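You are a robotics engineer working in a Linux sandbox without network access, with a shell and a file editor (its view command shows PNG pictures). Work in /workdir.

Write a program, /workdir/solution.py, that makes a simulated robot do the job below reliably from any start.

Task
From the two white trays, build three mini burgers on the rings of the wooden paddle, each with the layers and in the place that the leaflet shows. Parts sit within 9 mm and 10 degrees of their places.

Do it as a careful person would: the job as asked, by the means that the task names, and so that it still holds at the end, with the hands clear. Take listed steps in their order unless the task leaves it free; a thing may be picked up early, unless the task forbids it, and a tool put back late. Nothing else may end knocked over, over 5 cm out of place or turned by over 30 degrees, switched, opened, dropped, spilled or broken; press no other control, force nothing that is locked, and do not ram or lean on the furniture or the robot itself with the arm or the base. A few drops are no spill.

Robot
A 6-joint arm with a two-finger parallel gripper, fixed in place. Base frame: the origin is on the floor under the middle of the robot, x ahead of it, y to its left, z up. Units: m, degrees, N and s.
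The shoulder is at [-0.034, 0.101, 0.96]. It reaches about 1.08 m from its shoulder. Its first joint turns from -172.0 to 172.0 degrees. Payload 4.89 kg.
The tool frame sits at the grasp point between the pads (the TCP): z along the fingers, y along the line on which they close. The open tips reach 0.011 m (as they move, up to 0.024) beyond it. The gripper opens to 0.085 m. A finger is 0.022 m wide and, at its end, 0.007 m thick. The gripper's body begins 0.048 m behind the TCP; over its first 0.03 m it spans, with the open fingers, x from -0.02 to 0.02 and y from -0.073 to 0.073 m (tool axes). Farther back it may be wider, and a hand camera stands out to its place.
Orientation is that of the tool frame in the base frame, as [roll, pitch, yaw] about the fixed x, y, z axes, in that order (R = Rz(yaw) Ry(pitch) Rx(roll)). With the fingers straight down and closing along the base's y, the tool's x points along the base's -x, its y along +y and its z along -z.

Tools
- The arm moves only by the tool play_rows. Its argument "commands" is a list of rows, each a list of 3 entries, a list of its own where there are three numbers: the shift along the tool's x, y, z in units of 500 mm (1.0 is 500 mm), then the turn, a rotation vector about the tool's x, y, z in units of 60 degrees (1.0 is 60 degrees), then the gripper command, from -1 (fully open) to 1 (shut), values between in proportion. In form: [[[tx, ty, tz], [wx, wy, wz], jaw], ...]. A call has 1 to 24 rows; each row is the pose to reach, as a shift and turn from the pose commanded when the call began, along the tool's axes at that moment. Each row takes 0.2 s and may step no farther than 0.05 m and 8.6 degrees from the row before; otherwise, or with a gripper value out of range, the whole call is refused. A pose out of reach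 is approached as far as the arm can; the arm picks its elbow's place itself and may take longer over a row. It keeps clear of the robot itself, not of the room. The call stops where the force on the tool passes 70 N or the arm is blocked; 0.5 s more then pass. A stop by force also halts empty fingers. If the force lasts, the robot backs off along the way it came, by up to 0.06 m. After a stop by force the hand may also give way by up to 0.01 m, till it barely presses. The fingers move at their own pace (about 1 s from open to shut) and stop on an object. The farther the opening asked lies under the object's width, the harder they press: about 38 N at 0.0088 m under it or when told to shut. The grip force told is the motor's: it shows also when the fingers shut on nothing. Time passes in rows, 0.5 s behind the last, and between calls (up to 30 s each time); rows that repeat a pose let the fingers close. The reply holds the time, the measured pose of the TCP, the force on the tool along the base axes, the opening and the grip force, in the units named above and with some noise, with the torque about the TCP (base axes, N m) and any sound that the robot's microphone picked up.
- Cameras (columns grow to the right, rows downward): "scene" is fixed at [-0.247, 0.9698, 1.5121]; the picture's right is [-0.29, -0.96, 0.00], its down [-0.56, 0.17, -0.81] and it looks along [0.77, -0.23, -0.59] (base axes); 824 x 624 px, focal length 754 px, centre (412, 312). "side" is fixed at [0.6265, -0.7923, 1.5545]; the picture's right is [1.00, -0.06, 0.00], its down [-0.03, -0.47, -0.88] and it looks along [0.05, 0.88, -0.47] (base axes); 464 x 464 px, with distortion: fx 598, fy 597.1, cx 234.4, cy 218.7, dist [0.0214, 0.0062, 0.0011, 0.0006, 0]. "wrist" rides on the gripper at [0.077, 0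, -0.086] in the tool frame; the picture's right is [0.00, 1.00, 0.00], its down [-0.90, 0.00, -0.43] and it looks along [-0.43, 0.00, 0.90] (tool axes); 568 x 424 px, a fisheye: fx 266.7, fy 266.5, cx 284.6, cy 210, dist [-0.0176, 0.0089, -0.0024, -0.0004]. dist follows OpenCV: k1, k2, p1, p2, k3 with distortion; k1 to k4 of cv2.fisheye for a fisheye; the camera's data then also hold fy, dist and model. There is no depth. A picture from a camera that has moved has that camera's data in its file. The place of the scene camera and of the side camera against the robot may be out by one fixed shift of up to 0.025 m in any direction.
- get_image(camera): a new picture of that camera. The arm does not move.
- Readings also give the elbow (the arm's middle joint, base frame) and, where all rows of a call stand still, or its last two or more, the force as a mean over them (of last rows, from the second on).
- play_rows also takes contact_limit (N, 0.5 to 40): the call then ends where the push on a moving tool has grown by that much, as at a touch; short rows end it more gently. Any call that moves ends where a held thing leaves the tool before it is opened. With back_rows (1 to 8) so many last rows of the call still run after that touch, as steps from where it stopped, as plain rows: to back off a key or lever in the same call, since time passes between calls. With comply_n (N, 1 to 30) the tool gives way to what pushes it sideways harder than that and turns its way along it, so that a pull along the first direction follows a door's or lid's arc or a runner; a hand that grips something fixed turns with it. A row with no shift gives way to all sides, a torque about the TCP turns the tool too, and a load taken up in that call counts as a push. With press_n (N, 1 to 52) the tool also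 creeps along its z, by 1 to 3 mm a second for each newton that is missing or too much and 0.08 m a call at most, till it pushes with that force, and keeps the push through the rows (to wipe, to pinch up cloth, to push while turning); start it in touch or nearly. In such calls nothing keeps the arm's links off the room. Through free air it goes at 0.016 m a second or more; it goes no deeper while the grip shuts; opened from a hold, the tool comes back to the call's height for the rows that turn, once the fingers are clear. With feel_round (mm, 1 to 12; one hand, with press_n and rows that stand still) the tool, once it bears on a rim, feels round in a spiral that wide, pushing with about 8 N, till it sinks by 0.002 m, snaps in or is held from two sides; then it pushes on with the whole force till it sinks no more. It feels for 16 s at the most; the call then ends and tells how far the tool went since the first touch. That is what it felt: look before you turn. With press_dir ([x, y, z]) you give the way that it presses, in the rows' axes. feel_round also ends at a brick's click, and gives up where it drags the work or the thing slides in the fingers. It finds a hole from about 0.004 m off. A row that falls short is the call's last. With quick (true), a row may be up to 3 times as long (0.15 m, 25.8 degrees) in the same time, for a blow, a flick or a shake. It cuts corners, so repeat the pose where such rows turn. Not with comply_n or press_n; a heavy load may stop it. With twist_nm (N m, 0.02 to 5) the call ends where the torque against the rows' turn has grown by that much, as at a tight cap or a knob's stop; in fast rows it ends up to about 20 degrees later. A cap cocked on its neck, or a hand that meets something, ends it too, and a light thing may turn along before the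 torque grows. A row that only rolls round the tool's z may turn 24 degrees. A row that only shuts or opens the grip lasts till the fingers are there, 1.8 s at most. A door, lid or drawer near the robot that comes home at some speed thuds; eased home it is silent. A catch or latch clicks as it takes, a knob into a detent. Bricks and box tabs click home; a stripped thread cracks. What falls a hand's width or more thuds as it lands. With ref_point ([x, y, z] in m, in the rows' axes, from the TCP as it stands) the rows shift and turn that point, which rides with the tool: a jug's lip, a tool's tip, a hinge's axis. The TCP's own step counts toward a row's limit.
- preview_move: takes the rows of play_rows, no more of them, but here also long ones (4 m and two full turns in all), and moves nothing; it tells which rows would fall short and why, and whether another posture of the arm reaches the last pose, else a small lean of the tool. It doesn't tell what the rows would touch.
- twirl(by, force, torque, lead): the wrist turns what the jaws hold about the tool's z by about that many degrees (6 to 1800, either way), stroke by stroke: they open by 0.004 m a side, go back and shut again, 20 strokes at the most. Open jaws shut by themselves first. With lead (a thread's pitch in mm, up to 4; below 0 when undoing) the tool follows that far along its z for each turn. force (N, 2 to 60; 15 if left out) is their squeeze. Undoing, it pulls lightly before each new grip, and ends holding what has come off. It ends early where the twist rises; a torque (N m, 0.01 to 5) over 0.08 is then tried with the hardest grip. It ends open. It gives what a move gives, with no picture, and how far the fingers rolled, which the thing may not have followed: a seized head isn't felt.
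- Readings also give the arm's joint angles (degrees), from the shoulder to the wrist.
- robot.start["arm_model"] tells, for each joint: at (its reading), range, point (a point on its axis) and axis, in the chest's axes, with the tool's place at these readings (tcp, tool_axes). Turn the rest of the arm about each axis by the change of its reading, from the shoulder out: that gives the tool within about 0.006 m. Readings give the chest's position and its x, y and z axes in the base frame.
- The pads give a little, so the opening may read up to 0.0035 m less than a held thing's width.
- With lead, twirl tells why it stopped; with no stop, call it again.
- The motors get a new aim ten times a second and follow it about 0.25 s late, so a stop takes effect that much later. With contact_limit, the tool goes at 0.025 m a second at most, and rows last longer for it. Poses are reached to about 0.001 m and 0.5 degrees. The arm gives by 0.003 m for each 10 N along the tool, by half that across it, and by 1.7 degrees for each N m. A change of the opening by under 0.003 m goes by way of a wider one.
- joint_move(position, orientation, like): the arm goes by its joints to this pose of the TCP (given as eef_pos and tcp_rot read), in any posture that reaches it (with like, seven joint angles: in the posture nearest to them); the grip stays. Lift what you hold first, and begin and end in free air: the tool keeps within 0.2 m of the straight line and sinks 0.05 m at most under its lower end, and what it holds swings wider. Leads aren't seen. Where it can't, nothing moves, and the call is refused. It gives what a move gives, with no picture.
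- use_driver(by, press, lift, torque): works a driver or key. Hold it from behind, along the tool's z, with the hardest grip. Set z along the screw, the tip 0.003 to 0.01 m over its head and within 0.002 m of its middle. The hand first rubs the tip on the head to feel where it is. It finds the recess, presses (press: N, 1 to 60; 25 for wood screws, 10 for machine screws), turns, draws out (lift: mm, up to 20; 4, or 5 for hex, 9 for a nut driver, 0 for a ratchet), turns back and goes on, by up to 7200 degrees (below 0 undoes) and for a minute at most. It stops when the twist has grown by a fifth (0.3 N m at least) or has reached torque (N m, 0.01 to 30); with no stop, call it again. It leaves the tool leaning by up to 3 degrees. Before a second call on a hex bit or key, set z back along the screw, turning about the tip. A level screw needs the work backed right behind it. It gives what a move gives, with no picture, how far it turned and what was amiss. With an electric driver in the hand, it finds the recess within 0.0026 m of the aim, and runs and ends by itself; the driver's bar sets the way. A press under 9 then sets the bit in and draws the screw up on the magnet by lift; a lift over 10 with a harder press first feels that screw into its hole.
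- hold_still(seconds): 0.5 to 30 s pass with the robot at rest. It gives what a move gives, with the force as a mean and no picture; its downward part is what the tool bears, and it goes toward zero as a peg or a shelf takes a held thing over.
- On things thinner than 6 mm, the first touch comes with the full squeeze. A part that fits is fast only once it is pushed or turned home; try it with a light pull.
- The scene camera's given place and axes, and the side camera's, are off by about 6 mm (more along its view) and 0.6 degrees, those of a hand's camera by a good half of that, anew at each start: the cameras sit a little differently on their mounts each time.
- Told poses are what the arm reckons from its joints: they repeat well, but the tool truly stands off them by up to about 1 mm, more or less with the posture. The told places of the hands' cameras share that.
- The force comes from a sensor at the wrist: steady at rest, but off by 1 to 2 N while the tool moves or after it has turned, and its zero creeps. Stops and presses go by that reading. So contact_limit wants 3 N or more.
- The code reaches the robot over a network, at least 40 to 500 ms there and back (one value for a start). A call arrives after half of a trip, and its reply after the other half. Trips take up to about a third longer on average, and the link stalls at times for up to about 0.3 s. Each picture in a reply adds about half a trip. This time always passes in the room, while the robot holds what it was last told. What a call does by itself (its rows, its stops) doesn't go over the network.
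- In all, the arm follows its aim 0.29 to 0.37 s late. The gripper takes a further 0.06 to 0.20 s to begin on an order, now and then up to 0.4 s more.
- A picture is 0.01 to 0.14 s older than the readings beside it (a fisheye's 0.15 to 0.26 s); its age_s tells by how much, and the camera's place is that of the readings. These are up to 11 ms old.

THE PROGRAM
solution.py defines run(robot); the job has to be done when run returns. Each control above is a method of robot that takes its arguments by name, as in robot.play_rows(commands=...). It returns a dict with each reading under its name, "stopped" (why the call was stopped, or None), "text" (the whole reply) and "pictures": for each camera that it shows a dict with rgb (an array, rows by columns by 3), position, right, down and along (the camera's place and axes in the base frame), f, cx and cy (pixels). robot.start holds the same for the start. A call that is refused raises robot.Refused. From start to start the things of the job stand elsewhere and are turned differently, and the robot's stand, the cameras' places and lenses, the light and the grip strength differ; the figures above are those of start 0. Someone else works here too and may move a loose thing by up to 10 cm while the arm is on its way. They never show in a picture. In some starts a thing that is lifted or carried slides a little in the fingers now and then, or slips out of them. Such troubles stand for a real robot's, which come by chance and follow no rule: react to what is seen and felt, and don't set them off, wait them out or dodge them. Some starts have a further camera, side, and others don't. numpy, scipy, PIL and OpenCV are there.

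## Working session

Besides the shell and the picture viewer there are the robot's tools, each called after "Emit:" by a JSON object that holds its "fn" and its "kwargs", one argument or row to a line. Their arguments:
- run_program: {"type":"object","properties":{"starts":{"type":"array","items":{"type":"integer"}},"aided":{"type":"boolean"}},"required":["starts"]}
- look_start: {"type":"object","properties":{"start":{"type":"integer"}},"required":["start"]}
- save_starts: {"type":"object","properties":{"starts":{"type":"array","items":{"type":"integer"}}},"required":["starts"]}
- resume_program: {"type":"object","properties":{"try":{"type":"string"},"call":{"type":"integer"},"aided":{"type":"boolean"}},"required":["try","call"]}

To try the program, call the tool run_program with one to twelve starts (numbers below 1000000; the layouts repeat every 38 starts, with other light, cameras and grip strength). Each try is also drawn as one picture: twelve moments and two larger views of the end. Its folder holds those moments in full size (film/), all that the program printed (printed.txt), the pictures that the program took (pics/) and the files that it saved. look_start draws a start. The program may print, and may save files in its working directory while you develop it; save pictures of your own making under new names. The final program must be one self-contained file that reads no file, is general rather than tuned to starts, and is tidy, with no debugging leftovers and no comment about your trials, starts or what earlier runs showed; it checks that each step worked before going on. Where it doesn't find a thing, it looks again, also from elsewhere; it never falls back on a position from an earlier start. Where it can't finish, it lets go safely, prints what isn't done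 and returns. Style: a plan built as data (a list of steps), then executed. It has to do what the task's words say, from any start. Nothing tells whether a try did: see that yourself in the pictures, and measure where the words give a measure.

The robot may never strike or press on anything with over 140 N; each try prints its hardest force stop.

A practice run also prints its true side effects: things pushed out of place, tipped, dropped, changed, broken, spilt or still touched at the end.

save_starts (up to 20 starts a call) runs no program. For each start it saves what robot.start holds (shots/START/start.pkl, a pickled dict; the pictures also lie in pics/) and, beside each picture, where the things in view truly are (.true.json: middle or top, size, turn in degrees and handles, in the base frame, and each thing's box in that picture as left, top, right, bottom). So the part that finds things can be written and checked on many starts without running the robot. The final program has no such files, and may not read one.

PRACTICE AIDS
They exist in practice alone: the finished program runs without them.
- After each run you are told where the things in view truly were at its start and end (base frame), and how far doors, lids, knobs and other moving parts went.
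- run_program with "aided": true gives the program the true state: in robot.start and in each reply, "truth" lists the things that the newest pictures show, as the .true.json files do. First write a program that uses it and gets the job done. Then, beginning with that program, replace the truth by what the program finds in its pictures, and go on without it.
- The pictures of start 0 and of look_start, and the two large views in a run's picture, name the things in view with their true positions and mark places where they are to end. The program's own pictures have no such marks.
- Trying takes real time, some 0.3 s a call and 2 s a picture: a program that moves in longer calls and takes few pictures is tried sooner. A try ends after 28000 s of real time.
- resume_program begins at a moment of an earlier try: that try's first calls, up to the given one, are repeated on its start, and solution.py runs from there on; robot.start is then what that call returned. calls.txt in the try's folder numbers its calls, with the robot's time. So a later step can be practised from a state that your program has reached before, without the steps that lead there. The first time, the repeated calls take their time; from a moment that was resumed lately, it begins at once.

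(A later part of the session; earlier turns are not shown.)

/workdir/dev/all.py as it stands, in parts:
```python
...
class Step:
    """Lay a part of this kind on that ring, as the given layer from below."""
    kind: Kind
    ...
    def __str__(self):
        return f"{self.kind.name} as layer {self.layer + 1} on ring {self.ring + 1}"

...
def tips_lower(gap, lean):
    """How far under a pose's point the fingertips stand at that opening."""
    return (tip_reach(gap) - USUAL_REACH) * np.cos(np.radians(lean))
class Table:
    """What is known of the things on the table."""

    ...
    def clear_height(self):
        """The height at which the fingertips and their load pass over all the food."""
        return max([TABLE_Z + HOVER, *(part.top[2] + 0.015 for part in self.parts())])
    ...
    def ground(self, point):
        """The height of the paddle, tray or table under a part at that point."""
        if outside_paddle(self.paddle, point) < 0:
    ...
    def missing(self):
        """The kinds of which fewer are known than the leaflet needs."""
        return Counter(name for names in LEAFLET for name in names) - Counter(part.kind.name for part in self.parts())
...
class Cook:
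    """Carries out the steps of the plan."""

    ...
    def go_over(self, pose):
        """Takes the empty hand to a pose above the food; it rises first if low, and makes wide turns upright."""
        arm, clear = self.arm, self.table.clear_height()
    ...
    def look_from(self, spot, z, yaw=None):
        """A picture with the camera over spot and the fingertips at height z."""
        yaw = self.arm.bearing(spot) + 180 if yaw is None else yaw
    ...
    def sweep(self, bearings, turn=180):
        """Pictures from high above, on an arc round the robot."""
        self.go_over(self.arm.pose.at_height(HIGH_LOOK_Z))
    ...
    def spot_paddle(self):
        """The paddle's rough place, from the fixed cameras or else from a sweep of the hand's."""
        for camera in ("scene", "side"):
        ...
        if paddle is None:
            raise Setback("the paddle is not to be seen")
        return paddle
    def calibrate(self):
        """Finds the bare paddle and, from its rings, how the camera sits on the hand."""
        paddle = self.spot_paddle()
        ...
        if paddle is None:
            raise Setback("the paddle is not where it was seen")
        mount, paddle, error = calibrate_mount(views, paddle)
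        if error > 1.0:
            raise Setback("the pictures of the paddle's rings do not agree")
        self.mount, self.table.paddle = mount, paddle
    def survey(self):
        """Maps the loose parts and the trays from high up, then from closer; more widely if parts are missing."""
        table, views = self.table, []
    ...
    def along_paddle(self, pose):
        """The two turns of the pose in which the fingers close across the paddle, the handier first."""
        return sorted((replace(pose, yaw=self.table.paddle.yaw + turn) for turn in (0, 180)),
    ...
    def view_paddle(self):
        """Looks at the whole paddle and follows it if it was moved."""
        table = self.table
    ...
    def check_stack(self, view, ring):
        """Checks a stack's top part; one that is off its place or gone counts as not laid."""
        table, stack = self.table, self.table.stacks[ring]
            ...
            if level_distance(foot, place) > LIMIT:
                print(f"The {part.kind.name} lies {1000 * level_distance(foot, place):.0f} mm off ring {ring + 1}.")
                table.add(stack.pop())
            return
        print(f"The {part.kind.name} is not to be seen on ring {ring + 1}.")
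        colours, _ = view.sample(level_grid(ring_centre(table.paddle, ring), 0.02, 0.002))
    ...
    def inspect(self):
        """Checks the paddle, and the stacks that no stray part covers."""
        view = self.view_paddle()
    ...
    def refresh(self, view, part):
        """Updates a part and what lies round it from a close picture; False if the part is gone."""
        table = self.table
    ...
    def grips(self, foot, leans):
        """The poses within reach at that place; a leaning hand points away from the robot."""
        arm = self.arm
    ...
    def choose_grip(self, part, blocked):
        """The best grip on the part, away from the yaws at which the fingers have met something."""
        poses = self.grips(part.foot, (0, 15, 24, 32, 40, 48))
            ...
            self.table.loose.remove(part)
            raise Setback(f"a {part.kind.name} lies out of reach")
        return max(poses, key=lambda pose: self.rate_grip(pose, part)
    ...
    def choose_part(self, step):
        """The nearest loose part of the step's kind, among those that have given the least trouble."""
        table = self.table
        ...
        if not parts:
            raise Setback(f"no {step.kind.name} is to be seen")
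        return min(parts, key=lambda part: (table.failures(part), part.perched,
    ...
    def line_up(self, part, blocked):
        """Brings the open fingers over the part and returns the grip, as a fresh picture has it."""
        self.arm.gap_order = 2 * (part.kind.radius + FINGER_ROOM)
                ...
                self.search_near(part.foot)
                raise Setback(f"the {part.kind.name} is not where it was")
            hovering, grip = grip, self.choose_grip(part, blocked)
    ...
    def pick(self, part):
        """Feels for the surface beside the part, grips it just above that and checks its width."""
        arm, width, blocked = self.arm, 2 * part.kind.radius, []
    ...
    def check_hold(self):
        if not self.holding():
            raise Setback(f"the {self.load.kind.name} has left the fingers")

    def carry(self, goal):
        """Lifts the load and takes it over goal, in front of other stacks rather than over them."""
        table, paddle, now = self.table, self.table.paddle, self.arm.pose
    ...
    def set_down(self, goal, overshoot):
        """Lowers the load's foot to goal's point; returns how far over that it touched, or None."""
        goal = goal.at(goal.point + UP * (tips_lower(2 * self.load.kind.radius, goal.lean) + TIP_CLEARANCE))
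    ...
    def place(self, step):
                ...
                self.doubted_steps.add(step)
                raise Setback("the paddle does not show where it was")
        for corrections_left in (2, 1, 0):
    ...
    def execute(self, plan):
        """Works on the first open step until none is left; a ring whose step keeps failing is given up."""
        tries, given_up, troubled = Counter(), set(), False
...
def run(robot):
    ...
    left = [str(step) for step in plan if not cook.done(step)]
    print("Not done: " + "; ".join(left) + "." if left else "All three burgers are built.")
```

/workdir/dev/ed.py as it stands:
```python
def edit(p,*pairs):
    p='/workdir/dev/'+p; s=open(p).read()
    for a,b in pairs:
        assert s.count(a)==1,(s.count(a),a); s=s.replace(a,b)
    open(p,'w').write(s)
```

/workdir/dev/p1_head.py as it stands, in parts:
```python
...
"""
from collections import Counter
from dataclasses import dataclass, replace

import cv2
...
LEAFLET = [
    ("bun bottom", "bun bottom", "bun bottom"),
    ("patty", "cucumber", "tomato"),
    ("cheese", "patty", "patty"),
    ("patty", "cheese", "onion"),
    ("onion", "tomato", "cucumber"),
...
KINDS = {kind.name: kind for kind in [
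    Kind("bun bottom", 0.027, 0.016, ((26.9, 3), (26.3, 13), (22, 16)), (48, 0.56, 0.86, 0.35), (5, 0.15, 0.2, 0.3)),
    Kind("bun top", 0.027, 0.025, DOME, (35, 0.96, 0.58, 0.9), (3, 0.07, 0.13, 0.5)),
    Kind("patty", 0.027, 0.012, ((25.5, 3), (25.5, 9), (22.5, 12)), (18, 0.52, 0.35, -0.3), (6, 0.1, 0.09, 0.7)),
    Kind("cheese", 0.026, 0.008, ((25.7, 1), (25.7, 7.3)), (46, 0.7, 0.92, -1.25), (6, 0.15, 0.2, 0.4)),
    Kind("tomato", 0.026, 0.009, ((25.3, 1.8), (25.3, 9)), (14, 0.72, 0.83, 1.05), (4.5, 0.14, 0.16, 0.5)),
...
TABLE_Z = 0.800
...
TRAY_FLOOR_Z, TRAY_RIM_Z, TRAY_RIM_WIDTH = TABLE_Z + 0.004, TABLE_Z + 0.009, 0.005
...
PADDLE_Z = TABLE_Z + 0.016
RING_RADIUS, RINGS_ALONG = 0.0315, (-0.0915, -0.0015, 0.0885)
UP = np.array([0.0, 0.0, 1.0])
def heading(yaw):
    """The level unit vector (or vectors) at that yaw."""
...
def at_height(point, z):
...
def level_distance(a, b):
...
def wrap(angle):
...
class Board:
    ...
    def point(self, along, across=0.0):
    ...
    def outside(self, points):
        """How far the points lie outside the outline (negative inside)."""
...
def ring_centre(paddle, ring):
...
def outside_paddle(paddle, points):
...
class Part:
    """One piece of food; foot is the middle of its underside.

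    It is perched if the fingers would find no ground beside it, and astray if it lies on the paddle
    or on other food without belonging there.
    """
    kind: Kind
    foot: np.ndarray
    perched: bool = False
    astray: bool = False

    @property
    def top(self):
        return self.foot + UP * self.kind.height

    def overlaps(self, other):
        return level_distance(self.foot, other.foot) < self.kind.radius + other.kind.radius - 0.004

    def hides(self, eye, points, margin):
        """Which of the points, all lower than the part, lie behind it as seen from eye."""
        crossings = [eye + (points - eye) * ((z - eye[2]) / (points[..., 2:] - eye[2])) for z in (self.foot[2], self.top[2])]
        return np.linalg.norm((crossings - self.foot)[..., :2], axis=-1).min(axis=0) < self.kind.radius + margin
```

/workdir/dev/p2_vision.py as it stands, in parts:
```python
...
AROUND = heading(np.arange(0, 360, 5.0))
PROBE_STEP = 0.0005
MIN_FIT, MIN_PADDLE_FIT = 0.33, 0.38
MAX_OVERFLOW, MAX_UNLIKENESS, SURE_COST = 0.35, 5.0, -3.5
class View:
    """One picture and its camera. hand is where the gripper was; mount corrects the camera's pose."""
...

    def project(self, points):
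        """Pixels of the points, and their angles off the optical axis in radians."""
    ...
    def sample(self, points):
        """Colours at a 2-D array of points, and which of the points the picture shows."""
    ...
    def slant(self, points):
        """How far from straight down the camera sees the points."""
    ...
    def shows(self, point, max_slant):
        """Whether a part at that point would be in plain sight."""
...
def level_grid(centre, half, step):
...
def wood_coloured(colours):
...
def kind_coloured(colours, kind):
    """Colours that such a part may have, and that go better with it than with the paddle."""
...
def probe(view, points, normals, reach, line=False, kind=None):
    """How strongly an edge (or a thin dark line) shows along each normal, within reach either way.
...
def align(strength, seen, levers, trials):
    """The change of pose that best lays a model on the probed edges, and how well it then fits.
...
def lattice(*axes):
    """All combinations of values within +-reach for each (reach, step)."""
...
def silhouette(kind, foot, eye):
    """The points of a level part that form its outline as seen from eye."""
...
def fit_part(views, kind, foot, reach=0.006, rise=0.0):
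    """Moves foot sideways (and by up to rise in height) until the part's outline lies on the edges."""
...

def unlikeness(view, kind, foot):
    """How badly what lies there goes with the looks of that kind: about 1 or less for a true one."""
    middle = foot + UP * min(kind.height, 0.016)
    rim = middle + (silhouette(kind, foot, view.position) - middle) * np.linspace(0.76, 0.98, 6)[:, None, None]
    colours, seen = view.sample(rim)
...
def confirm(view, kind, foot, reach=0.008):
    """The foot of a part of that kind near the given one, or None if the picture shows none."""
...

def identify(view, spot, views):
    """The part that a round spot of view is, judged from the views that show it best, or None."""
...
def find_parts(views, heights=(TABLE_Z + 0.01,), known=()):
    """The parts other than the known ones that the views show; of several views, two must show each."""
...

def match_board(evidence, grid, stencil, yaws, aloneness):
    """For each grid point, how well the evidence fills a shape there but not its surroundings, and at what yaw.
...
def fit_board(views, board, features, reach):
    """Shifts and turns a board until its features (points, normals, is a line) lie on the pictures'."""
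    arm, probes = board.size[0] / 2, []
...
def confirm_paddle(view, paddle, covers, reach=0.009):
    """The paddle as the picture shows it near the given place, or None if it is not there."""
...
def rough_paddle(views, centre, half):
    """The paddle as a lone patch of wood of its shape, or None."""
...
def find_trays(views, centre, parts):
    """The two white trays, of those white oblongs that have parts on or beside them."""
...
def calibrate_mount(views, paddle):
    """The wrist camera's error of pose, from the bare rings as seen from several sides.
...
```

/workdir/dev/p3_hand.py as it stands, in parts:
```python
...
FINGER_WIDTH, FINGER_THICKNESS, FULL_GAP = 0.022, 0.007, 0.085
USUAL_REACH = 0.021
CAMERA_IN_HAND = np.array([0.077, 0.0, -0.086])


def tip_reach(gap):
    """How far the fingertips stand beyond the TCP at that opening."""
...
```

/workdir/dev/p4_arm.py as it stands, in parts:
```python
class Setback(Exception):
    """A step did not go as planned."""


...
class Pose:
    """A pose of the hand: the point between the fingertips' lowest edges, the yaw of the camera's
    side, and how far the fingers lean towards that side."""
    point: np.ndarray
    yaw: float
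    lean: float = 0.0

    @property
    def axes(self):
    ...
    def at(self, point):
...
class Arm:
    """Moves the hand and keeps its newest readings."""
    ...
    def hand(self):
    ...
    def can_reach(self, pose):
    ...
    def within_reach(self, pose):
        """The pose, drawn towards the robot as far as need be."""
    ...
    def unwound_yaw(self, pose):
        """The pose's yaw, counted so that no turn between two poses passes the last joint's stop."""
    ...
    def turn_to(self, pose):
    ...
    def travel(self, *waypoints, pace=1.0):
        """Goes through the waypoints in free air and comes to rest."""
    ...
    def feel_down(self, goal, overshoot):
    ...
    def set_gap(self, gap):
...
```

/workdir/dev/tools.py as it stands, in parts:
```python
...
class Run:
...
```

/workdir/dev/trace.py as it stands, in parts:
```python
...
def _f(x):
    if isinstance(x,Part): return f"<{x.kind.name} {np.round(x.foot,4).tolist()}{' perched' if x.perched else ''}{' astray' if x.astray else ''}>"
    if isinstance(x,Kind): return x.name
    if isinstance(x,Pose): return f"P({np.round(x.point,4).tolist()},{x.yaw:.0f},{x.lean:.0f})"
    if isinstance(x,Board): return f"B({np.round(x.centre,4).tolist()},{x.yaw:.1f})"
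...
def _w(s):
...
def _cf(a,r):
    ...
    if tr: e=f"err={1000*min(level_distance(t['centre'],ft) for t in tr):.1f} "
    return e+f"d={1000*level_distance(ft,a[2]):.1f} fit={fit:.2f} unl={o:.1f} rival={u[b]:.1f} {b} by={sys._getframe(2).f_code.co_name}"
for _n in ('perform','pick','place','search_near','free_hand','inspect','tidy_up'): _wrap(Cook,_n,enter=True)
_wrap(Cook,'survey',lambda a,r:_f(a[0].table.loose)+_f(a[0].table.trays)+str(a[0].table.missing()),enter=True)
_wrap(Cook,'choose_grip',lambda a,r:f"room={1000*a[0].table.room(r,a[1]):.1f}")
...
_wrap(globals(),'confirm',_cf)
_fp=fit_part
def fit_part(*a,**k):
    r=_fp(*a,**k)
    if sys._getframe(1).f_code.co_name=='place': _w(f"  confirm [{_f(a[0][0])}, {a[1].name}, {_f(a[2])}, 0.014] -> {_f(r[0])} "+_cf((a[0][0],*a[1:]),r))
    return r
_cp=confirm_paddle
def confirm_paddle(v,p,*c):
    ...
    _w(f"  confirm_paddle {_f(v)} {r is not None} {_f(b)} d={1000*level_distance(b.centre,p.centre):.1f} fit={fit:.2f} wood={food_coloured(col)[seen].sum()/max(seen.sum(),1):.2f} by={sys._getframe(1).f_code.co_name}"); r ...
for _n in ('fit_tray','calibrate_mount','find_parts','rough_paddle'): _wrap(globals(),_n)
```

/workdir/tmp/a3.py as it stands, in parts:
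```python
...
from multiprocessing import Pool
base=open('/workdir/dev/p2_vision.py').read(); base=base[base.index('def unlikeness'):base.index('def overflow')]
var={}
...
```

View /workdir/tmp/m1.png

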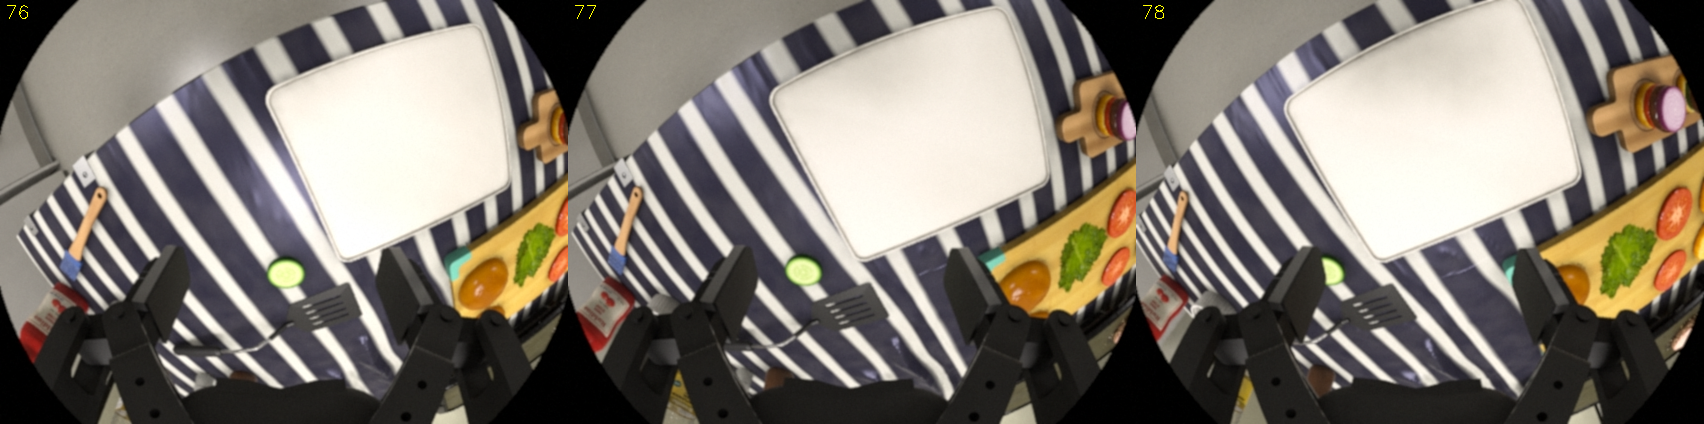

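```bash
cd /workdir; cp -r dev dev_v2
cd dev; python3 - <<'E'
from ed import edit
edit('p1_head.py',
("from collections import Counter\n","from collections import Counter\nfrom copy import copy\n"),
('''    """One piece of food; foot is the middle of its underside.

    It is perched if the fingers would find no ground beside it, and astray if it lies on the paddle
    or on other food without belonging there.
    """
    kind: Kind
    foot: np.ndarray
''','''    """One piece of food; foot is the middle of its underside, tilt a rotation vector about that point.

    It is perched if the fingers would find no ground beside it, and astray if it leans, or lies on
    the paddle or on other food without belonging there.
    """
    kind: Kind
    foot: np.ndarray
    tilt: tuple = (0.0, 0.0, 0.0)
'''),
('''    def overlaps(self, other):''','''    @property
    def rotation(self):
        return Rotation.from_rotvec(self.tilt, degrees=True)

    @property
    def sag(self):
        """How far its lowest edge lies under its foot."""
        return self.kind.radius * np.sin(self.rotation.magnitude())

    def overlaps(self, other):'''),
)
edit('p2_vision.py',
("MIN_FIT, MIN_PADDLE_FIT = 0.33, 0.38","MIN_FIT, MIN_LEANING_FIT, MIN_PADDLE_FIT = 0.33, 0.38, 0.38"),
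("np.linspace(0.76, 0.98, 6)","np.linspace(0.76, 0.95, 6)"),
('''    def project(self, points):''','''    def levelled(self, part):
        """This view swung round a tilted part's foot so that the part lies level in it."""
        view, turn = copy(self), part.rotation.as_matrix().T
        view.position, view.axes = part.foot + turn @ (self.position - part.foot), turn @ self.axes
        view.hand = replace(self.hand, position=part.foot + turn @ (self.hand.position - part.foot), axes=turn @ self.hand.axes)
        return view

    def project(self, points):'''),
('''def unlikeness(view, kind, foot):''','''def slide_in_fingers(view, kind, foot, way):
    """How far a held part lies from foot along the one way in which the fingers let it slide."""
    strength, seen = probe(view, silhouette(kind, foot, view.position), AROUND, 0.028, kind=kind)
    shift, fit = align(strength, seen, (AROUND @ way)[:, None], lattice((0.014, 0.0005)))
    return shift[0] if fit > MIN_FIT else 0.0


def unlikeness(view, kind, foot):'''),
('''def identify(view, spot, views):''','''def follow(view, part, reach):
    """Moves a part to where the picture shows it nearby; False if it does not."""
    foot = confirm(view.levelled(part), part.kind, part.foot, reach)
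    if foot is not None:
        part.foot = part.foot + part.rotation.apply(foot - part.foot)
    return foot is not None


def identify(view, spot, views):'''),
('''def match_board(''','''def fit_tilt(views, part):
    """The part at the tilt and the place that go best with the views, and how well it then fits."""
    def fitted(guess):
        witnesses = [view for view in (view.levelled(guess) for view in views) if view.slant(guess.foot) < 70]
        if len(witnesses) < 2:
            return guess, 0.0
        foot, fit = fit_part(witnesses, guess.kind, guess.foot, 0.008, rise=0.008)
        return replace(guess, foot=guess.foot + guess.rotation.apply(foot - guess.foot)), fit

    for reach, step in ((60, 15), (7, 7), (4, 4)):
        tilts = part.tilt + lattice((reach, step), (reach, step), (0, 1))
        part, fit = max((fitted(replace(part, tilt=tuple(tilt))) for tilt in tilts if np.linalg.norm(tilt) < 70),
                        key=lambda result: result[1])
    return part, fit


def find_leaning(views, kind, centre, known):
    """A tilted part of that kind near centre, apart from the known ones, or None; it starts from patches of its colour."""
    step = 0.003
    grids = np.array([level_grid(at_height(centre, z), 0.15, step) for z in TABLE_Z + np.arange(0.01, 0.08, 0.006)])
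    votes = np.array([[kind_coloured(colours, kind) & seen for colours, seen in map(view.sample, grids)] for view in views])
    agreed = (votes.mean(axis=0) ** 2).astype(float)
    score = ndimage.gaussian_filter(agreed, (0, 4, 4)) - ndimage.gaussian_filter(agreed, (0, 9, 9))
    for part in known:
        score[np.linalg.norm(grids - part.top, axis=-1) < 0.02] = 0
    peaks = (score == ndimage.maximum_filter(score, 7)) & (score > 0.15)
    candidates = []
    for spot in grids[peaks][np.argsort(-score[peaks])][:4]:
        part, fit = fit_tilt(views, Part(kind, spot - UP * 0.7 * kind.height))
        apart = all(np.linalg.norm(part.foot - other.foot) > 0.02 for other in known)
        if fit > MIN_LEANING_FIT and apart and sum(follow(view, replace(part), 0.002) for view in views) >= 2:
            candidates.append((fit, part))
    return max(candidates, key=lambda candidate: candidate[0], default=(0, None))[1]


def match_board('''),
)
edit('p4_arm.py',
('''    """A step did not go as planned."""
''','''    """A step did not go as planned; spots are the places that now need another look."""

    def __init__(self, message, spots=()):
        super().__init__(message)
        self.spots = list(spots)
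'''),
('''    """A pose of the hand: the point between the fingertips' lowest edges, the yaw of the camera's
    side, and how far the fingers lean towards that side."""
    point: np.ndarray
    yaw: float
    lean: float = 0.0
''','''    """A pose of the hand: the point between the fingertips' lowest edges, the yaw of the camera's
    side, how far the fingers lean towards that side, and how far each opens from a part there."""
    point: np.ndarray
    yaw: float
    lean: float = 0.0
    slack: float = WIDE_SLACK
'''))
edit('p3_hand.py',("USUAL_REACH = 0.021\n","USUAL_REACH = 0.021\nWIDE_SLACK, TIGHT_SLACK = 0.005, 0.003\n"))
E
cat > /workdir/dev/p5_job.py <<'E'
# ------------------------------------------------------------------------------------- the job

HIGH_LOOK_Z, LOW_LOOK_Z = TABLE_Z + 0.34, TABLE_Z + 0.16
HOVER = 0.06            # fingertips over a part's foot while it is looked at
SQUEEZE = 0.0065        # the opening asked for, under the part's width
TIP_CLEARANCE = 0.001   # between the shut fingertips and what the part lies on
AIM = 0.0035            # a part farther off its ring than this is centred before it is let go
LIMIT = 0.005           # a part that ends farther off its ring than this is laid again
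MIN_TILT = 14           # a part that is tilted less than this is handled as a level one
TRIES_PER_STEP, TRIES_PER_STRAY, TIDYING_ROUNDS = 8, 3, 6


@dataclass(frozen=True)
class Step:
    """Lay a part of this kind on that ring, as the given layer from below."""
    kind: Kind
    ring: int
    layer: int

    def __str__(self):
        return f"{self.kind.name} as layer {self.layer + 1} on ring {self.ring + 1}"


def make_plan():
    return [Step(KINDS[name], ring, layer) for layer, names in enumerate(LEAFLET) for ring, name in enumerate(names)]


def hand_outline(pose, width):
    """Points on the underside of a hand about to grip: the fingertips' way, links, knuckles, palm and camera."""
    half = width / 2 + pose.slack
    edges = [((-0.011, 0.011), y, tip_reach(2 * half)) for y in np.linspace(width / 2, half + FINGER_THICKNESS, 4)]
    edges += [((-0.016, 0.016), half + 0.022, -0.018), ((-0.02, 0.02), 0.073, -0.04),
              ((-0.04, 0.04), 0.03, -0.07), ((0.06, 0.105), 0.02, -0.066)]
    points = [(x, side * y, z) for xs, y, z in edges for x in np.linspace(*xs, 5) for side in (-1, 1)]
    return pose.tcp + np.array(points) @ pose.axes.T


def tips_lower(gap, lean):
    """How far under a pose's point the fingertips stand at that opening."""
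    return (tip_reach(gap) - USUAL_REACH) * np.cos(np.radians(lean))


def from_rim(tray, points, foot):
    """How far points keep from the tray's rim; beyond it, fingers would pinch it to the part at foot."""
    offsets, side = (tray.outside(place) + TRAY_RIM_WIDTH / 2 for place in (points, foot))
    return (np.abs(offsets) if abs(side) < 0.018 else offsets * np.sign(side)) - TRAY_RIM_WIDTH / 2


class Table:
    """What is known of the things on the table."""

    def __init__(self):
        self.paddle, self.trays = None, []
        self.loose, self.stacks = [], [[], [], []]
        self.glimpsed = []  # parts that only the newest close picture shows: kept clear of, but not used
        self.vacated, self.tried_grips = [], []

    def stack_top(self, ring):
        return ring_centre(self.paddle, ring) + UP * sum(part.kind.height for part in self.stacks[ring])

    def stacked(self):
        return [part for stack in self.stacks for part in stack]

    def parts(self):
        return self.loose + self.stacked()

    def clear_height(self):
        """The height at which the fingertips and their load pass over all the food."""
        return max([TABLE_Z + HOVER, *(part.top[2] + part.sag + 0.015 for part in self.parts())])

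    def move_paddle(self, paddle):
        for ring, stack in enumerate(self.stacks):
            for part in stack:
                part.foot = part.foot + ring_centre(paddle, ring) - ring_centre(self.paddle, ring)
        self.paddle = paddle

    def ground(self, point):
        """The height of the paddle, tray or table under a part at that point."""
        if outside_paddle(self.paddle, point) < 0:
            return PADDLE_Z
        return TRAY_FLOOR_Z if any(tray.outside(point) < 0 for tray in self.trays) else TABLE_Z

    def add(self, part):
        """Enters a loose part, on the surface that its measured height points to, unless nothing would bear it."""
        ground = self.ground(part.foot)
        if np.linalg.norm(part.tilt) > MIN_TILT:
            part.perched = part.astray = True
        else:
            bearers = [other for other in self.parts() if level_distance(other.foot, part.foot) < other.kind.radius]
            level = min([ground, *(other.top[2] for other in bearers)], key=lambda z: abs(z - part.foot[2]))
            part = Part(part.kind, at_height(part.foot, level) if part.foot[2] < level + 0.006 else part.foot)
            part.perched = part.foot[2] > ground
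            part.astray = (outside_paddle(self.paddle, part.foot) < part.kind.radius - 0.004
                           or any(map(part.overlaps, self.loose)))
        if part.astray or part.foot[2] < ground + 0.02:
            self.loose.append(part)

    def take_in(self, parts, views):
        """Brings the loose parts in line with those found in close views; what these should show but don't is struck."""
        def same(part, old):
            return part.kind is old.kind and level_distance(part.foot, old.foot) < 0.012

        def hidden(old):
            over = [part for part in fresh if part.overlaps(old)]
            if over:
                return all(part.foot[2] > old.foot[2] + 0.002 and not same(part, old) for part in over)
            return sum(view.shows(old.foot, 35) for view in views) < 2

        unmoved = [old for old in self.loose
                   if not old.perched and not self.tries(old) and any(same(part, old) for part in parts)]
        fresh = [part for part in parts if not any(same(part, old) for old in unmoved)]
        self.loose = [old for old in self.loose if old in unmoved or hidden(old)]
        for part in sorted(fresh, key=lambda part: part.foot[2]):
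            tilted, fit = fit_tilt(views, part)
            self.add(tilted if fit > fit_part(views, part.kind, part.foot, 0.0)[1] + 0.05 else part)

    def free_spots(self):
        """Empty places on the trays, and those that parts were taken from."""
        spots = [at_height(tray.point(along, across), TRAY_FLOOR_Z)
                 for tray in self.trays for along, across in lattice((0.08, 0.04), (0.06, 0.03))]
        return [spot for spot in spots + self.vacated if outside_paddle(self.paddle, spot) > 0.04
                and all(level_distance(spot, part.foot) > 0.064 for part in self.loose)]

    def tries(self, part):
        """How often the hand has already gone for something where the part lies."""
        return sum(np.linalg.norm(spot - part.foot) < 0.02 for spot in self.tried_grips)

    def strays(self):
        """The parts that are astray and still worth a try, the topmost first."""
        return sorted((part for part in self.loose if part.astray and self.tries(part) < TRIES_PER_STRAY),
                      key=lambda part: -part.foot[2])

    def missing(self):
        """The kinds of which fewer are known than the leaflet needs."""
        return Counter(KINDS[name] for names in LEAFLET for name in names) - Counter(part.kind for part in self.parts())

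    def room(self, pose, target):
        """How far the hand, gripping target, keeps from all other things, sideways or upwards."""
        points = hand_outline(pose.at(target.foot - UP * 0.003), 2 * target.kind.radius)
        gaps = [(np.linalg.norm((points - part.foot)[:, :2], axis=1) - part.kind.radius, part.top[2] + part.sag)
                for part in self.parts() + self.glimpsed if part is not target]
        gaps += [(from_rim(tray, points, target.foot), TRAY_RIM_Z) for tray in self.trays]
        gaps.append((outside_paddle(self.paddle, points), PADDLE_Z))
        return min((np.maximum(aside, points[:, 2] - top).min() for aside, top in gaps if top > target.foot[2] + 0.002),
                   default=np.inf)


class Cook:
    """Carries out the steps of the plan."""

    def __init__(self, robot):
        self.robot, self.arm, self.table = robot, Arm(robot), Table()
        self.mount = np.zeros(6)
        self.load = self.grip = None
        self.unclear_spots, self.doubted_steps = [], set()

    # Looking

    def look(self):
        return View(self.robot.get_image(camera="wrist")["pictures"]["wrist"], self.arm.hand, self.mount)

    def go_over(self, pose):
        """Takes the empty hand to a pose above the food; it rises first if low, and makes wide turns upright."""
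        arm, clear = self.arm, self.table.clear_height()
        now, pose = arm.pose, arm.within_reach(pose)
        route = [end.at_height(clear) for end in (now, pose) if end.point[2] < clear - 0.003]
        if pose.lean and arm.turn_to(pose) > 120:
            route.append(Pose(at_height(pose.point, max(pose.point[2], clear)), pose.yaw))
        arm.travel(*route, pose)

    def look_from(self, spot, z, yaw=None):
        """A picture with the camera over spot and the fingertips at height z."""
        yaw = self.arm.bearing(spot) + 180 if yaw is None else yaw
        self.go_over(Pose(at_height(spot, z) - CAMERA_IN_HAND[0] * heading(yaw), yaw))
        return self.look()

    def sweep(self, bearings, turn=180):
        """Pictures from high above, on an arc round the robot."""
        self.go_over(self.arm.pose.at_height(HIGH_LOOK_Z))
        here = self.arm.bearing(self.arm.pose.point)
        if abs(here - bearings[-1]) < abs(here - bearings[0]):
            bearings = bearings[::-1]
        return [self.look_from(self.arm.pivot + 0.8 * heading(bearing), HIGH_LOOK_Z, bearing + turn) for bearing in bearings]

    def spot_paddle(self):
        """The paddle's rough place, from the fixed cameras or else from a sweep of the hand's."""
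        for camera in ("scene", "side"):
            if camera in self.robot.start["pictures"]:
                paddle = rough_paddle([View(self.robot.get_image(camera=camera)["pictures"][camera])], self.arm.pivot, 1.1)
                if paddle and level_distance(paddle.centre, self.arm.pivot) < 1.0:
                    paddle = rough_paddle(self.sweep([self.arm.bearing(paddle.centre)]), paddle.centre, 0.4)
                    if paddle:
                        return paddle
        paddle = rough_paddle(self.sweep(np.arange(-100.0, 101, 25)), self.arm.pivot, 1.1)
        if paddle is None:
            raise Setback("the paddle is not to be seen")
        return paddle

    def calibrate(self):
        """Finds the bare paddle and, from its rings, how the camera sits on the hand."""
        paddle = self.spot_paddle()
        inward = self.arm.bearing(paddle.centre) + 180
        views = [self.look_from(paddle.centre + 0.03 * heading(inward + turn), PADDLE_Z + height, inward + turn)
                 for turn, height in ((0, 0.2), (90, 0.09), (0, 0.11), (-90, 0.09))]
        paddle = rough_paddle(views[2:], paddle.centre, 0.35)
        if paddle is None:
            raise Setback("the paddle is not where it was seen")
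        mount, paddle, error = calibrate_mount(views, paddle)
        if error > 1.0:
            raise Setback("the pictures of the paddle's rings do not agree")
        self.mount, self.table.paddle = mount, paddle

    def survey(self):
        """Maps the loose parts and the trays from high up, then from closer; more widely if parts are missing."""
        table, views = self.table, []
        middle = self.arm.bearing(table.paddle.centre)
        self.arm.gap_order = FULL_GAP
        for bearings, turn in ((np.arange(-36, 37, 18), 180), (np.arange(-60, 61, 15), 90)):
            views += self.sweep(middle + bearings, turn)
            spots = [part.foot for part in find_parts(views, known=table.stacked())]
            spots += [tray.point(along, across) for tray in table.trays for along in (-0.09, 0.09) for across in (-0.06, 0.06)]
            here = self.arm.pose.point
            for spot in sorted(spots, key=lambda spot: level_distance(spot, here)):
                if not any(view.position[2] < HIGH_LOOK_Z and view.shows(spot, 33) for view in views):
                    views.append(self.look_from(spot - 0.07 * heading(self.arm.bearing(spot)), LOW_LOOK_Z))
            parts = find_parts(views, known=table.stacked())
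            if parts and len(table.trays) < 2:
                table.trays = find_trays(views, table.paddle.centre, parts)
            table.loose = []
            for part in sorted(parts, key=lambda part: part.foot[2]):
                table.add(part)
            if not table.missing():
                return

    def search_near(self, point):
        """Maps anew what lies round a point, also on other things or leaning against them."""
        table, bearing = self.table, self.arm.bearing(point)
        self.arm.gap_order = FULL_GAP
        z = max(LOW_LOOK_Z, table.clear_height() + 0.07)
        views = [self.look_from(point - back * heading(bearing) + 0.09 * side * heading(bearing + 90), z, bearing + 180 - 20 * side)
                 for back, side in ((0.02, -1), (0.11, 0), (0.02, 1))]
        heights = np.arange(TABLE_Z + 0.01, table.clear_height() + 0.01, 0.022)
        table.take_in(find_parts(views, heights, known=table.stacked()), views)
        for kind in table.missing():
            part = find_leaning(views, kind, point, table.parts())
            if part:
                table.add(part)

    def along_paddle(self, pose):
        """The two turns of the pose in which the fingers close across the paddle, the handier first."""
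        return sorted((replace(pose, yaw=self.table.paddle.yaw + turn) for turn in (0, 180)),
                      key=lambda turned: (not self.arm.can_reach(turned), self.arm.turn_to(turned)))

    def view_paddle(self):
        """Looks at the whole paddle and follows it if it was moved."""
        table = self.table
        for height in (0.11, 0.22, 0.11, 0.22, 0.11):
            pose = self.along_paddle(Pose(at_height(table.paddle.centre, table.clear_height() + height), 0.0))[0]
            view = self.look_from(pose.point + 0.055 * heading(pose.yaw), pose.point[2], pose.yaw)
            paddle = confirm_paddle(view, table.paddle, table.stacked())
            if paddle and level_distance(paddle.centre, table.paddle.centre) < 0.004:
                table.move_paddle(paddle)
                return view
            paddle = rough_paddle([view], table.paddle.centre, 0.32)
            if paddle:
                paddle.yaw = table.paddle.yaw + wrap(2 * (paddle.yaw - table.paddle.yaw)) / 2
                table.move_paddle(confirm_paddle(view, paddle, ()) or table.paddle)
        raise Setback("the paddle is not to be seen")

    def check_stack(self, view, ring):
        """Checks a stack's top part; one that is off its place or gone counts as not laid."""
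        table, stack = self.table, self.table.stacks[ring]
        part = stack[-1]
        place = table.stack_top(ring) - UP * part.kind.height
        foot = confirm(view, part.kind, place, 0.012)
        if foot is None or level_distance(foot, place) > 0.7 * LIMIT:
            view = self.look_from(place, table.clear_height() + 0.03, self.arm.pose.yaw)
            foot = confirm(view, part.kind, place, 0.022)
        if foot is not None:
            part.foot = foot
            if level_distance(foot, place) > LIMIT:
                print(f"The {part.kind.name} lies {1000 * level_distance(foot, place):.0f} mm off ring {ring + 1}.")
                table.add(stack.pop())
            return
        print(f"The {part.kind.name} is not to be seen on ring {ring + 1}.")
        for kind in table.missing():
            cover = Part(kind, table.stack_top(ring))
            if follow(view, cover, 0.022) and (len(stack) < 2 or kind is not stack[-2].kind or part.kind not in table.missing()):
                table.add(cover)
                return
        colours, _ = view.sample(level_grid(ring_centre(table.paddle, ring), 0.02, 0.002))
        left = [layer + 1 for layer, lower in enumerate(stack[:-1]) if confirm(view, lower.kind, lower.foot) is not None]
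        if left or wood_coloured(colours).mean() > 0.7:
            del stack[max(left, default=0):]
        self.search_near(place)

    def inspect(self):
        """Checks the paddle, and the stacks that no stray part covers."""
        view = self.view_paddle()
        for ring, stack in enumerate(self.table.stacks):
            if stack and not any(part.perched and part.overlaps(stack[-1]) for part in self.table.strays()):
                self.check_stack(view, ring)

    def refresh(self, view, part):
        """Updates a part and what lies round it from a close picture; False if the part is gone."""
        table = self.table
        if not follow(view, part, 0.014):
            return False
        for other in table.loose:
            if other is not part and view.shows(other.foot, 40):
                follow(view, other, 0.008)
        table.glimpsed = [other for other in find_parts([view], known=table.parts()) if not other.overlaps(part)]
        return True

    # Handling

    def rate_grip(self, pose, part):
        """Rewards room for the fingers; counts against leaning, turning, a tight opening, closing along
        a tilted part's slope, and a camera that juts out behind."""
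        room = self.table.room(pose, part)
        behind = (pose.tcp + pose.axes @ CAMERA_IN_HAND - part.foot) @ heading(self.arm.bearing(self.table.paddle.centre))
        return (3000 * min(room, 0.002) + 500 * min(room, 0.012) - 0.15 * pose.lean - 0.01 * self.arm.turn_to(pose)
                - 1500 * (WIDE_SLACK - pose.slack) - abs(heading(pose.yaw) @ part.tilt) - 300 * max(behind - 0.035, 0))

    def grips(self, foot, leans):
        """The poses within reach at that place; a leaning hand points away from the robot."""
        arm = self.arm
        poses = [Pose(foot, yaw, lean) for lean in leans for yaw in np.arange(0, 360, 5.0)
                 if lean == 0 or abs(wrap(yaw - arm.bearing(foot))) < 100]
        return [pose for pose in poses if arm.can_reach(pose) and arm.can_reach(pose.at(foot + UP * HOVER))]

    def choose_grip(self, part, blocked):
        """The best grip on the part, away from the yaws at which the fingers have met something."""
        poses = [replace(pose, slack=slack) for pose in self.grips(part.foot, (0, 15, 24, 32, 40, 48))
                 for slack in (WIDE_SLACK, TIGHT_SLACK)]
        if not poses:
            raise Setback(f"a {part.kind.name} lies out of reach")
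        return max(poses, key=lambda pose: self.rate_grip(pose, part)
                   - 30 * sum(abs(wrap(2 * (pose.yaw - yaw))) < 50 for yaw in blocked))

    def choose_part(self, step):
        """The nearest loose part of the step's kind, among those that have given the least trouble."""
        table = self.table
        if not any(part.kind is step.kind for part in table.loose):
            self.survey()
        parts = [part for part in table.loose if part.kind is step.kind]
        if not parts:
            raise Setback(f"no {step.kind.name} is to be seen",
                          [board.point(along) for board in (table.paddle, *table.trays) for along in (-0.09, 0.09)])
        return min(parts, key=lambda part: (table.tries(part), part.perched,
                                            level_distance(part.foot, table.stack_top(step.ring))))

    def line_up(self, part, blocked):
        """Brings the open fingers over the part and returns the grip, as a fresh picture has it."""
        grip = self.choose_grip(part, blocked)
        for _ in range(3):
            self.arm.gap_order = 2 * (part.kind.radius + grip.slack)
            self.go_over(grip.at(part.foot + UP * HOVER))
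            if not self.refresh(self.look(), part):
                self.table.loose.remove(part)
                raise Setback(f"the {part.kind.name} is not where it was", [part.foot])
            hovering, grip = grip, self.choose_grip(part, blocked)
            if abs(wrap(grip.yaw - hovering.yaw)) <= 5 and (grip.lean, grip.slack) == (hovering.lean, hovering.slack):
                return grip
        return hovering.at(part.foot)

    def pick(self, part):
        """Feels for the surface beside the part, grips it just above that and checks its width."""
        arm, table, width, blocked = self.arm, self.table, 2 * part.kind.radius, []
        table.tried_grips.append(part.foot)
        for allowance in (0.0025, 0.0025, 0.0045, 0.0065):
            grip = self.line_up(part, blocked)
            blocked.append(grip.yaw)
            when_open, when_shut = tips_lower(arm.hand.gap, grip.lean), tips_lower(width, grip.lean) + TIP_CLEARANCE
            surface = part.foot[2] - min(part.sag, 0.003)
            if arm.feel_down(grip.at_height(surface + (when_shut if part.perched else when_open)), 0.0 if part.perched else 0.008):
                surface = arm.pose.point[2] - when_open
            if surface > part.foot[2] + allowance:
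                continue
            arm.travel(grip.at_height(surface + when_shut))
            arm.set_gap(width - SQUEEZE)
            if -0.0035 < arm.hand.gap - width < 0.001:
                table.loose.remove(part)
                table.vacated += [] if part.astray else [part.foot]
                self.load, self.grip = part, grip
                return
            print(f"The fingers shut to {1000 * arm.hand.gap:.0f} mm at the {part.kind.name}.")
            arm.set_gap(width + 2 * grip.slack)
        raise Setback(f"the fingers find no hold on the {part.kind.name}", [part.foot])

    def holding(self):
        return self.arm.hand.gap > 2 * self.load.kind.radius - SQUEEZE + 0.0015

    def check_hold(self):
        if not self.holding():
            raise Setback(f"the {self.load.kind.name} has left the fingers")

    def carry(self, goal):
        """Lifts the load and takes it over goal, in front of other stacks rather than over them."""
        table, paddle, now = self.table, self.table.paddle, self.arm.pose
        z = max(table.clear_height(), goal.point[2] + 0.02, now.point[2]) + self.load.sag
        front = 0.08 * np.sign((self.arm.pivot - paddle.centre) @ heading(paddle.yaw + 90))
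        start, end = ((pose.point - paddle.centre) @ heading(paddle.yaw) for pose in (now, goal))
        turn = self.arm.unwound_yaw(goal) - self.arm.unwound_yaw(now)
        passed = [along for along, stack in zip(RINGS_ALONG, table.stacks)
                  if stack and min(start, end) + 0.04 < along < max(start, end) - 0.04]
        detour = [Pose(paddle.point(along, front), now.yaw + turn * (along - start) / (end - start), goal.lean)
                  for along in sorted(passed, key=lambda along: abs(along - start))]
        self.arm.travel(*(pose.at_height(z) for pose in (now, *detour, goal)), pace=0.7)
        self.check_hold()

    def set_down(self, goal, overshoot):
        """Lowers the load's foot to goal's point; returns how far over that it touched, or None."""
        goal = goal.at(goal.point + UP * (tips_lower(2 * self.load.kind.radius, goal.lean) + TIP_CLEARANCE))
        touched = self.arm.feel_down(goal, overshoot)
        self.check_hold()
        return self.arm.pose.point[2] - goal.point[2] if touched else None

    def let_go(self):
        self.arm.set_gap(2 * (self.load.kind.radius + WIDE_SLACK))
        self.load = None
        self.arm.travel(self.arm.pose.at(self.arm.pose.point + UP * 0.04), pace=0.5)

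    def seat(self, goal):
        """Lowers the load on a stack that should end at goal."""
        height = self.set_down(goal, 0.006)
        if height is None or not -0.004 < height < 0.0075:
            raise Setback(f"the {self.load.kind.name} did not meet its stack at the expected height", [goal.point])

    def place(self, step):
        """Sets the load down on its stack by touch, centres it if it has slid in the fingers, and lets go."""
        arm, table, kind = self.arm, self.table, self.load.kind
        top = table.stack_top(step.ring)
        goal = max(self.along_paddle(Pose(top, 0.0, self.grip.lean)), key=lambda pose: min(table.room(pose, Part(kind, top)), 0.002))
        self.carry(goal)
        if step not in self.doubted_steps:
            if not confirm_paddle(self.look(), table.paddle, [*table.stacked(), Part(kind, arm.pose.point)], 0.003):
                self.doubted_steps.add(step)
                raise Setback("the paddle does not show where it was")
        self.seat(goal)
        slide = slide_in_fingers(self.look(), kind, at_height(arm.pose.point, top[2]), heading(goal.yaw))
        if abs(slide) > AIM:
            goal = goal.at(top - 0.8 * slide * heading(goal.yaw))
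            arm.travel(*(pose.at_height(arm.pose.point[2] + 0.004) for pose in (arm.pose, goal)))
            self.seat(goal)
        table.stacks[step.ring].append(Part(kind, top))
        self.let_go()

    def free_hand(self):
        """Sets a load down on a free spot, or notes where to look for it if it has left the fingers."""
        if self.load is None:
            return
        arm, table, kind = self.arm, self.table, self.load.kind
        arm.set_gap(arm.gap_order)
        if not self.holding():
            self.unclear_spots += [arm.pose.point, self.grip.point, (arm.pose.point + self.grip.point) / 2]
            self.let_go()
            return
        spots = sorted(table.free_spots(), key=lambda spot: level_distance(spot, arm.pose.point))[:6]
        poses = [pose for spot in spots for pose in self.grips(spot, [self.grip.lean]) if not pose.lean or arm.turn_to(pose) < 120]
        goal = max(poses, key=lambda pose: self.rate_grip(pose, Part(kind, pose.point)), default=self.grip)
        self.carry(goal)
        self.set_down(goal, 0.015)
        table.add(Part(kind, goal.point))
        self.let_go()

    # The plan

    def perform(self, step):
        self.free_hand()
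        self.pick(self.choose_part(step))
        self.place(step)
        self.inspect()

    def tidy_up(self):
        """Empties the hand, looks for what is missing, takes a stray part to a free spot and checks the stacks."""
        self.free_hand()
        while self.unclear_spots:
            self.search_near(self.unclear_spots.pop(0))
            if not self.table.missing():
                self.unclear_spots.clear()
        for part in self.table.strays()[:1]:
            self.pick(part)
            self.free_hand()
        self.inspect()

    def attempt(self, action, *arguments):
        """Runs an action and tells whether it went as planned."""
        try:
            action(*arguments)
        except (Setback, self.robot.Refused) as setback:
            print(f"Setback: {setback}.")
            self.unclear_spots += getattr(setback, "spots", [])
            return False
        return True

    def open_steps(self, plan):
        return [step for step in plan if len(self.table.stacks[step.ring]) <= step.layer]

    def execute(self, plan):
        """Works on the first open step until none is left; a ring whose step keeps failing is given up."""
        if not any(self.attempt(self.calibrate) for _ in range(TRIES_PER_STEP)):
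            return
        tries = Counter()
        while True:
            stuck = {step.ring for step in self.open_steps(plan) if tries[step] >= TRIES_PER_STEP}
            step = next((step for step in self.open_steps(plan) if step.ring not in stuck), None)
            if step is None:
                return
            tries[step] += 1
            in_order = self.attempt(self.perform, step)
            for _ in range(TIDYING_ROUNDS):
                if in_order and not self.table.strays():
                    break
                in_order = self.attempt(self.tidy_up)

    def withdraw(self):
        if not self.attempt(self.free_hand) and self.load:
            self.arm.feel_down(self.arm.pose.at_height(TABLE_Z), 0.0)
            self.let_go()
        self.arm.gap_order = FULL_GAP
        bearing = self.arm.bearing(self.arm.pose.point)
        self.go_over(Pose(at_height(self.arm.pivot + 0.55 * heading(bearing), HIGH_LOOK_Z), bearing + 180))


def run(robot):
    plan, cook = make_plan(), Cook(robot)
    cook.execute(plan)
    cook.attempt(cook.withdraw)
    left = cook.open_steps(plan)
    print("Not done: " + "; ".join(map(str, left)) + "." if left else "All three burgers are built.")
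E
```

```text
(no output)
```

```bash
cd /workdir/dev; python3 - <<'E'
from ed import edit
edit('p5_job.py',("            if follow(view, cover, 0.022) and (len(stack) < 2 or kind is not stack[-2].kind or part.kind not in table.missing()):","            if follow(view, cover, 0.022):"))
edit('trace.py',
("{' perched' if x.perched else ''}","{' tilt'+str(np.round(x.tilt[:2]).tolist()) if any(x.tilt) else ''}{' perched' if x.perched else ''}"),
("by={sys._getframe(2).f_code.co_name}\"\nfor","by={sys._getframe(3 if sys._getframe(2).f_code.co_name=='follow' else 2).f_code.co_name}\"\nfor"),
("str(a[0].table.missing())","_f(list(a[0].table.missing()))"),
("{x.yaw:.0f},{x.lean:.0f})\"","{x.yaw:.0f},{x.lean:.0f}){' tight' if x.slack<.004 else ''}\""),
('''_fp=fit_part
def fit_part(*a,**k):
    r=_fp(*a,**k)
    if sys._getframe(1).f_code.co_name=='place': _w(f"  confirm [{_f(a[0][0])}, {a[1].name}, {_f(a[2])}, 0.014] -> {_f(r[0])} "+_cf((a[0][0],*a[1:]),r))
    return r
''',''),
("('fit_tray',","('slide_in_fingers','fit_tilt','find_leaning','fit_tray',"),
)
E
cat > drops.py <<'E'

# ---- development test: lets go of parts on purpose, to practise the recovery
_carry=Cook.carry; _dr={'n':0,'rng':None,'seen':set()}
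_place=Cook.place
def _pl2(self,step):
    _dr['step']=step; return _place(self,step)
Cook.place=_pl2
def _cy(self,goal):
    step=_dr.pop('step',None); t=self.table
    if _dr['rng'] is None:
        _dr['rng']=np.random.default_rng(int(self.robot.start['pictures']['wrist']['rgb'].sum())); _dr['when']=set(_dr['rng'].choice(np.arange(1,18),NDROPS,replace=False))
    rng=_dr['rng']
    if step is None or step in _dr['seen'] or 3*step.layer+step.ring not in _dr['when']: return _carry(self,goal)
    _dr['seen'].add(step); mode=rng.choice(['stack','stack','edge','part','rim'],p=[.25,.25,.2,.2,.1])
    front=np.sign((self.arm.pivot-t.paddle.centre)@heading(t.paddle.yaw+90))
    near=[p for p in t.loose if level_distance(p.foot,self.arm.pivot)<.85]
    if mode=='part' and not near: mode='edge'
    if mode=='stack': p=goal.point+rng.uniform(0,.048)*heading(t.paddle.yaw+front*rng.uniform(0,180))
    elif mode=='edge': p=t.paddle.point(rng.uniform(-.12,.12),front*(.05+rng.uniform(0,.022)))
    elif mode=='part': p=near[rng.integers(len(near))].foot+rng.uniform(.015,.045)*heading(rng.uniform(0,360))
    else:
        tr=t.trays[rng.integers(2)]; p=min((tr.point(s*(.129+rng.uniform(-.02,.02)),rng.uniform(-.05,.05)) for s in (-1,1)),key=lambda q:level_distance(q,t.paddle.centre))
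    _carry(self,goal.at(at_height(p,goal.point[2])))
    g=self.arm.gap_order; self.arm.set_gap(g+.016); self.arm.set_gap(g)
    _w(f"DROP {mode} {self.load.kind.name} at {_f(self.arm.pose)} off {1000*level_distance(p,goal.point):.0f}"); print('DROP',mode,self.load.kind.name)
    self.check_hold()
Cook.carry=_cy
E
cat > build.sh <<'E'
#!/bin/bash
cd /workdir/dev; cat p[0-9]_*.py > ../solution.py; [ "$1" = final ] || cat trace.py >> ../solution.py
if [ "$1" = drops ]; then echo "NDROPS=${2:-5}" >> ../solution.py; cat drops.py >> ../solution.py; fi
python3 -c "import ast;ast.parse(open('/workdir/solution.py').read())"
E
cat > ../tmp/a4.py <<'E'
import sys,re,time; sys.path.insert(0,'/workdir/dev')
from tools import *
for d in sorted(glob.glob('/workdir/runs/00[89]*')):
    r=Run(d.split('/')[-1])
    for l in open(d+'/trace.txt'):
        m=re.search(r'find_parts \[\[V(\d+), V(\d+), V(\d+)\], \[',l)
        if not m: continue
        vs=[r.V(int(x)) for x in m.groups()]
        for k,f in re.findall(r'<([a-z ]+) (\[.*?\])>',l):
            p=S.Part(S.KINDS[k],np.array(eval(f))); t=time.time(); q,fit=S.fit_tilt(vs,p); f0=S.fit_part(vs,p.kind,p.foot,0.)[1]
            if np.linalg.norm(q.tilt)>9: print(d[-11:],m[1],k,p.foot,'tilt',np.round(q.tilt[:2]),f'gain {fit-f0:.2f} fit {fit:.2f} move',np.round(1000*(q.foot-p.foot)),[int(v.slant(p.foot)) for v in vs],f'{time.time()-t:.1f}s')
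E
python3 ../tmp/a4.py
```

```text
008_start29 42 bun top [0.5188 0.4682 0.7973] tilt [  4. -11.] gain 0.00 fit 0.75 move [1. 0. 0.] [32, 28, 14] 0.4s
/009_start1 19 bun top [0.3671 0.731  0.7994] tilt [-11.   0.] gain 0.04 fit 0.65 move [ 0. -3.  0.] [36, 35, 24] 0.4s
/009_start1 19 bun bottom [0.4705 0.6231 0.8009] tilt [ 30. -26.] gain 0.00 fit 0.61 move [2. 2. 4.] [16, 27, 29] 0.4s
/009_start1 104 bun top [0.4245 0.7779 0.7977] tilt [-15.  11.] gain 0.03 fit 0.72 move [-1. -2.  3.] [20, 18, 17] 0.5s
/009_start1 104 bun top [0.3902 0.7087 0.8009] tilt [23. -7.] gain 0.03 fit 0.73 move [0. 1. 3.] [16, 2, 12] 0.5s
/009_start1 104 patty [0.308  0.7896 0.8034] tilt [ 3. 11.] gain 0.01 fit 0.65 move [-1.  1. -2.] [35, 25, 12] 0.4s
/009_start1 104 bun bottom [0.4708 0.6224 0.8013] tilt [-26. -15.] gain 0.00 fit 0.69 move [ 2. -3.  0.] [13, 21, 33] 0.5s
/009_start1 104 patty [0.5092 0.5751 0.8027] tilt [-11.  -7.] gain 0.03 fit 0.57 move [ 2. -3. -4.] [24, 32, 41] 0.4s
009_start12 36 cucumber [0.5777 0.3919 0.8001] tilt [ 15. -19.] gain 0.01 fit 0.59 move [ 2.  1. -0.] [21, 26, 22] 0.4s
009_start12 49 bun top [0.4925 0.4445 0.7965] tilt [-4. 12.] gain 0.02 fit 0.75 move [-1. -0.  1.] [12, 12, 27] 0.5s
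009_start12 49 bun top [0.4043 0.4792 0.7985] tilt [-7. 15.] gain 0.00 fit 0.75 move [-1. -1. -0.] [26, 10, 19] 0.5s
009_start12 54 cheese [0.8113 0.3424 0.8128] tilt [ 11. -12.] gain 0.00 fit 0.69 move [ 1.  1. -1.] [26, 21, 10] 0.4s
009_start12 54 cucumber [0.9811 0.147  0.8013] tilt [-7. -8.] gain 0.02 fit 0.65 move [ 3. -2. -3.] [33, 44, 47] 0.4s
009_start12 77 cheese [0.6386 0.2948 0.817 ] tilt [ 7. -7.] gain 0.00 fit 0.70 move [ 1.  0. -1.] [19, 21, 18] 0.4s
/009_start6 28 bun bottom [0.1286 0.7966 0.8019] tilt [26. -4.] gain 0.01 fit 0.74 move [0. 3. 0.] [20, 25, 21] 0.5s
/009_start6 28 patty [0.1808 0.8406 0.8015] tilt [11. -3.] gain 0.00 fit 0.63 move [ 1.  2. -2.] [25, 34, 33] 0.4s
/009_start6 90 bun top [0.4275 0.7182 0.7969] tilt [-15.   0.] gain 0.05 fit 0.69 move [-1. -2.  3.] [22, 29, 26] 0.4s
/009_start6 101 bun top [0.1815 0.8416 0.7955] tilt [ 7. -7.] gain 0.00 fit 0.71 move [1. 0. 0.] [30, 27, 14] 0.4s
```

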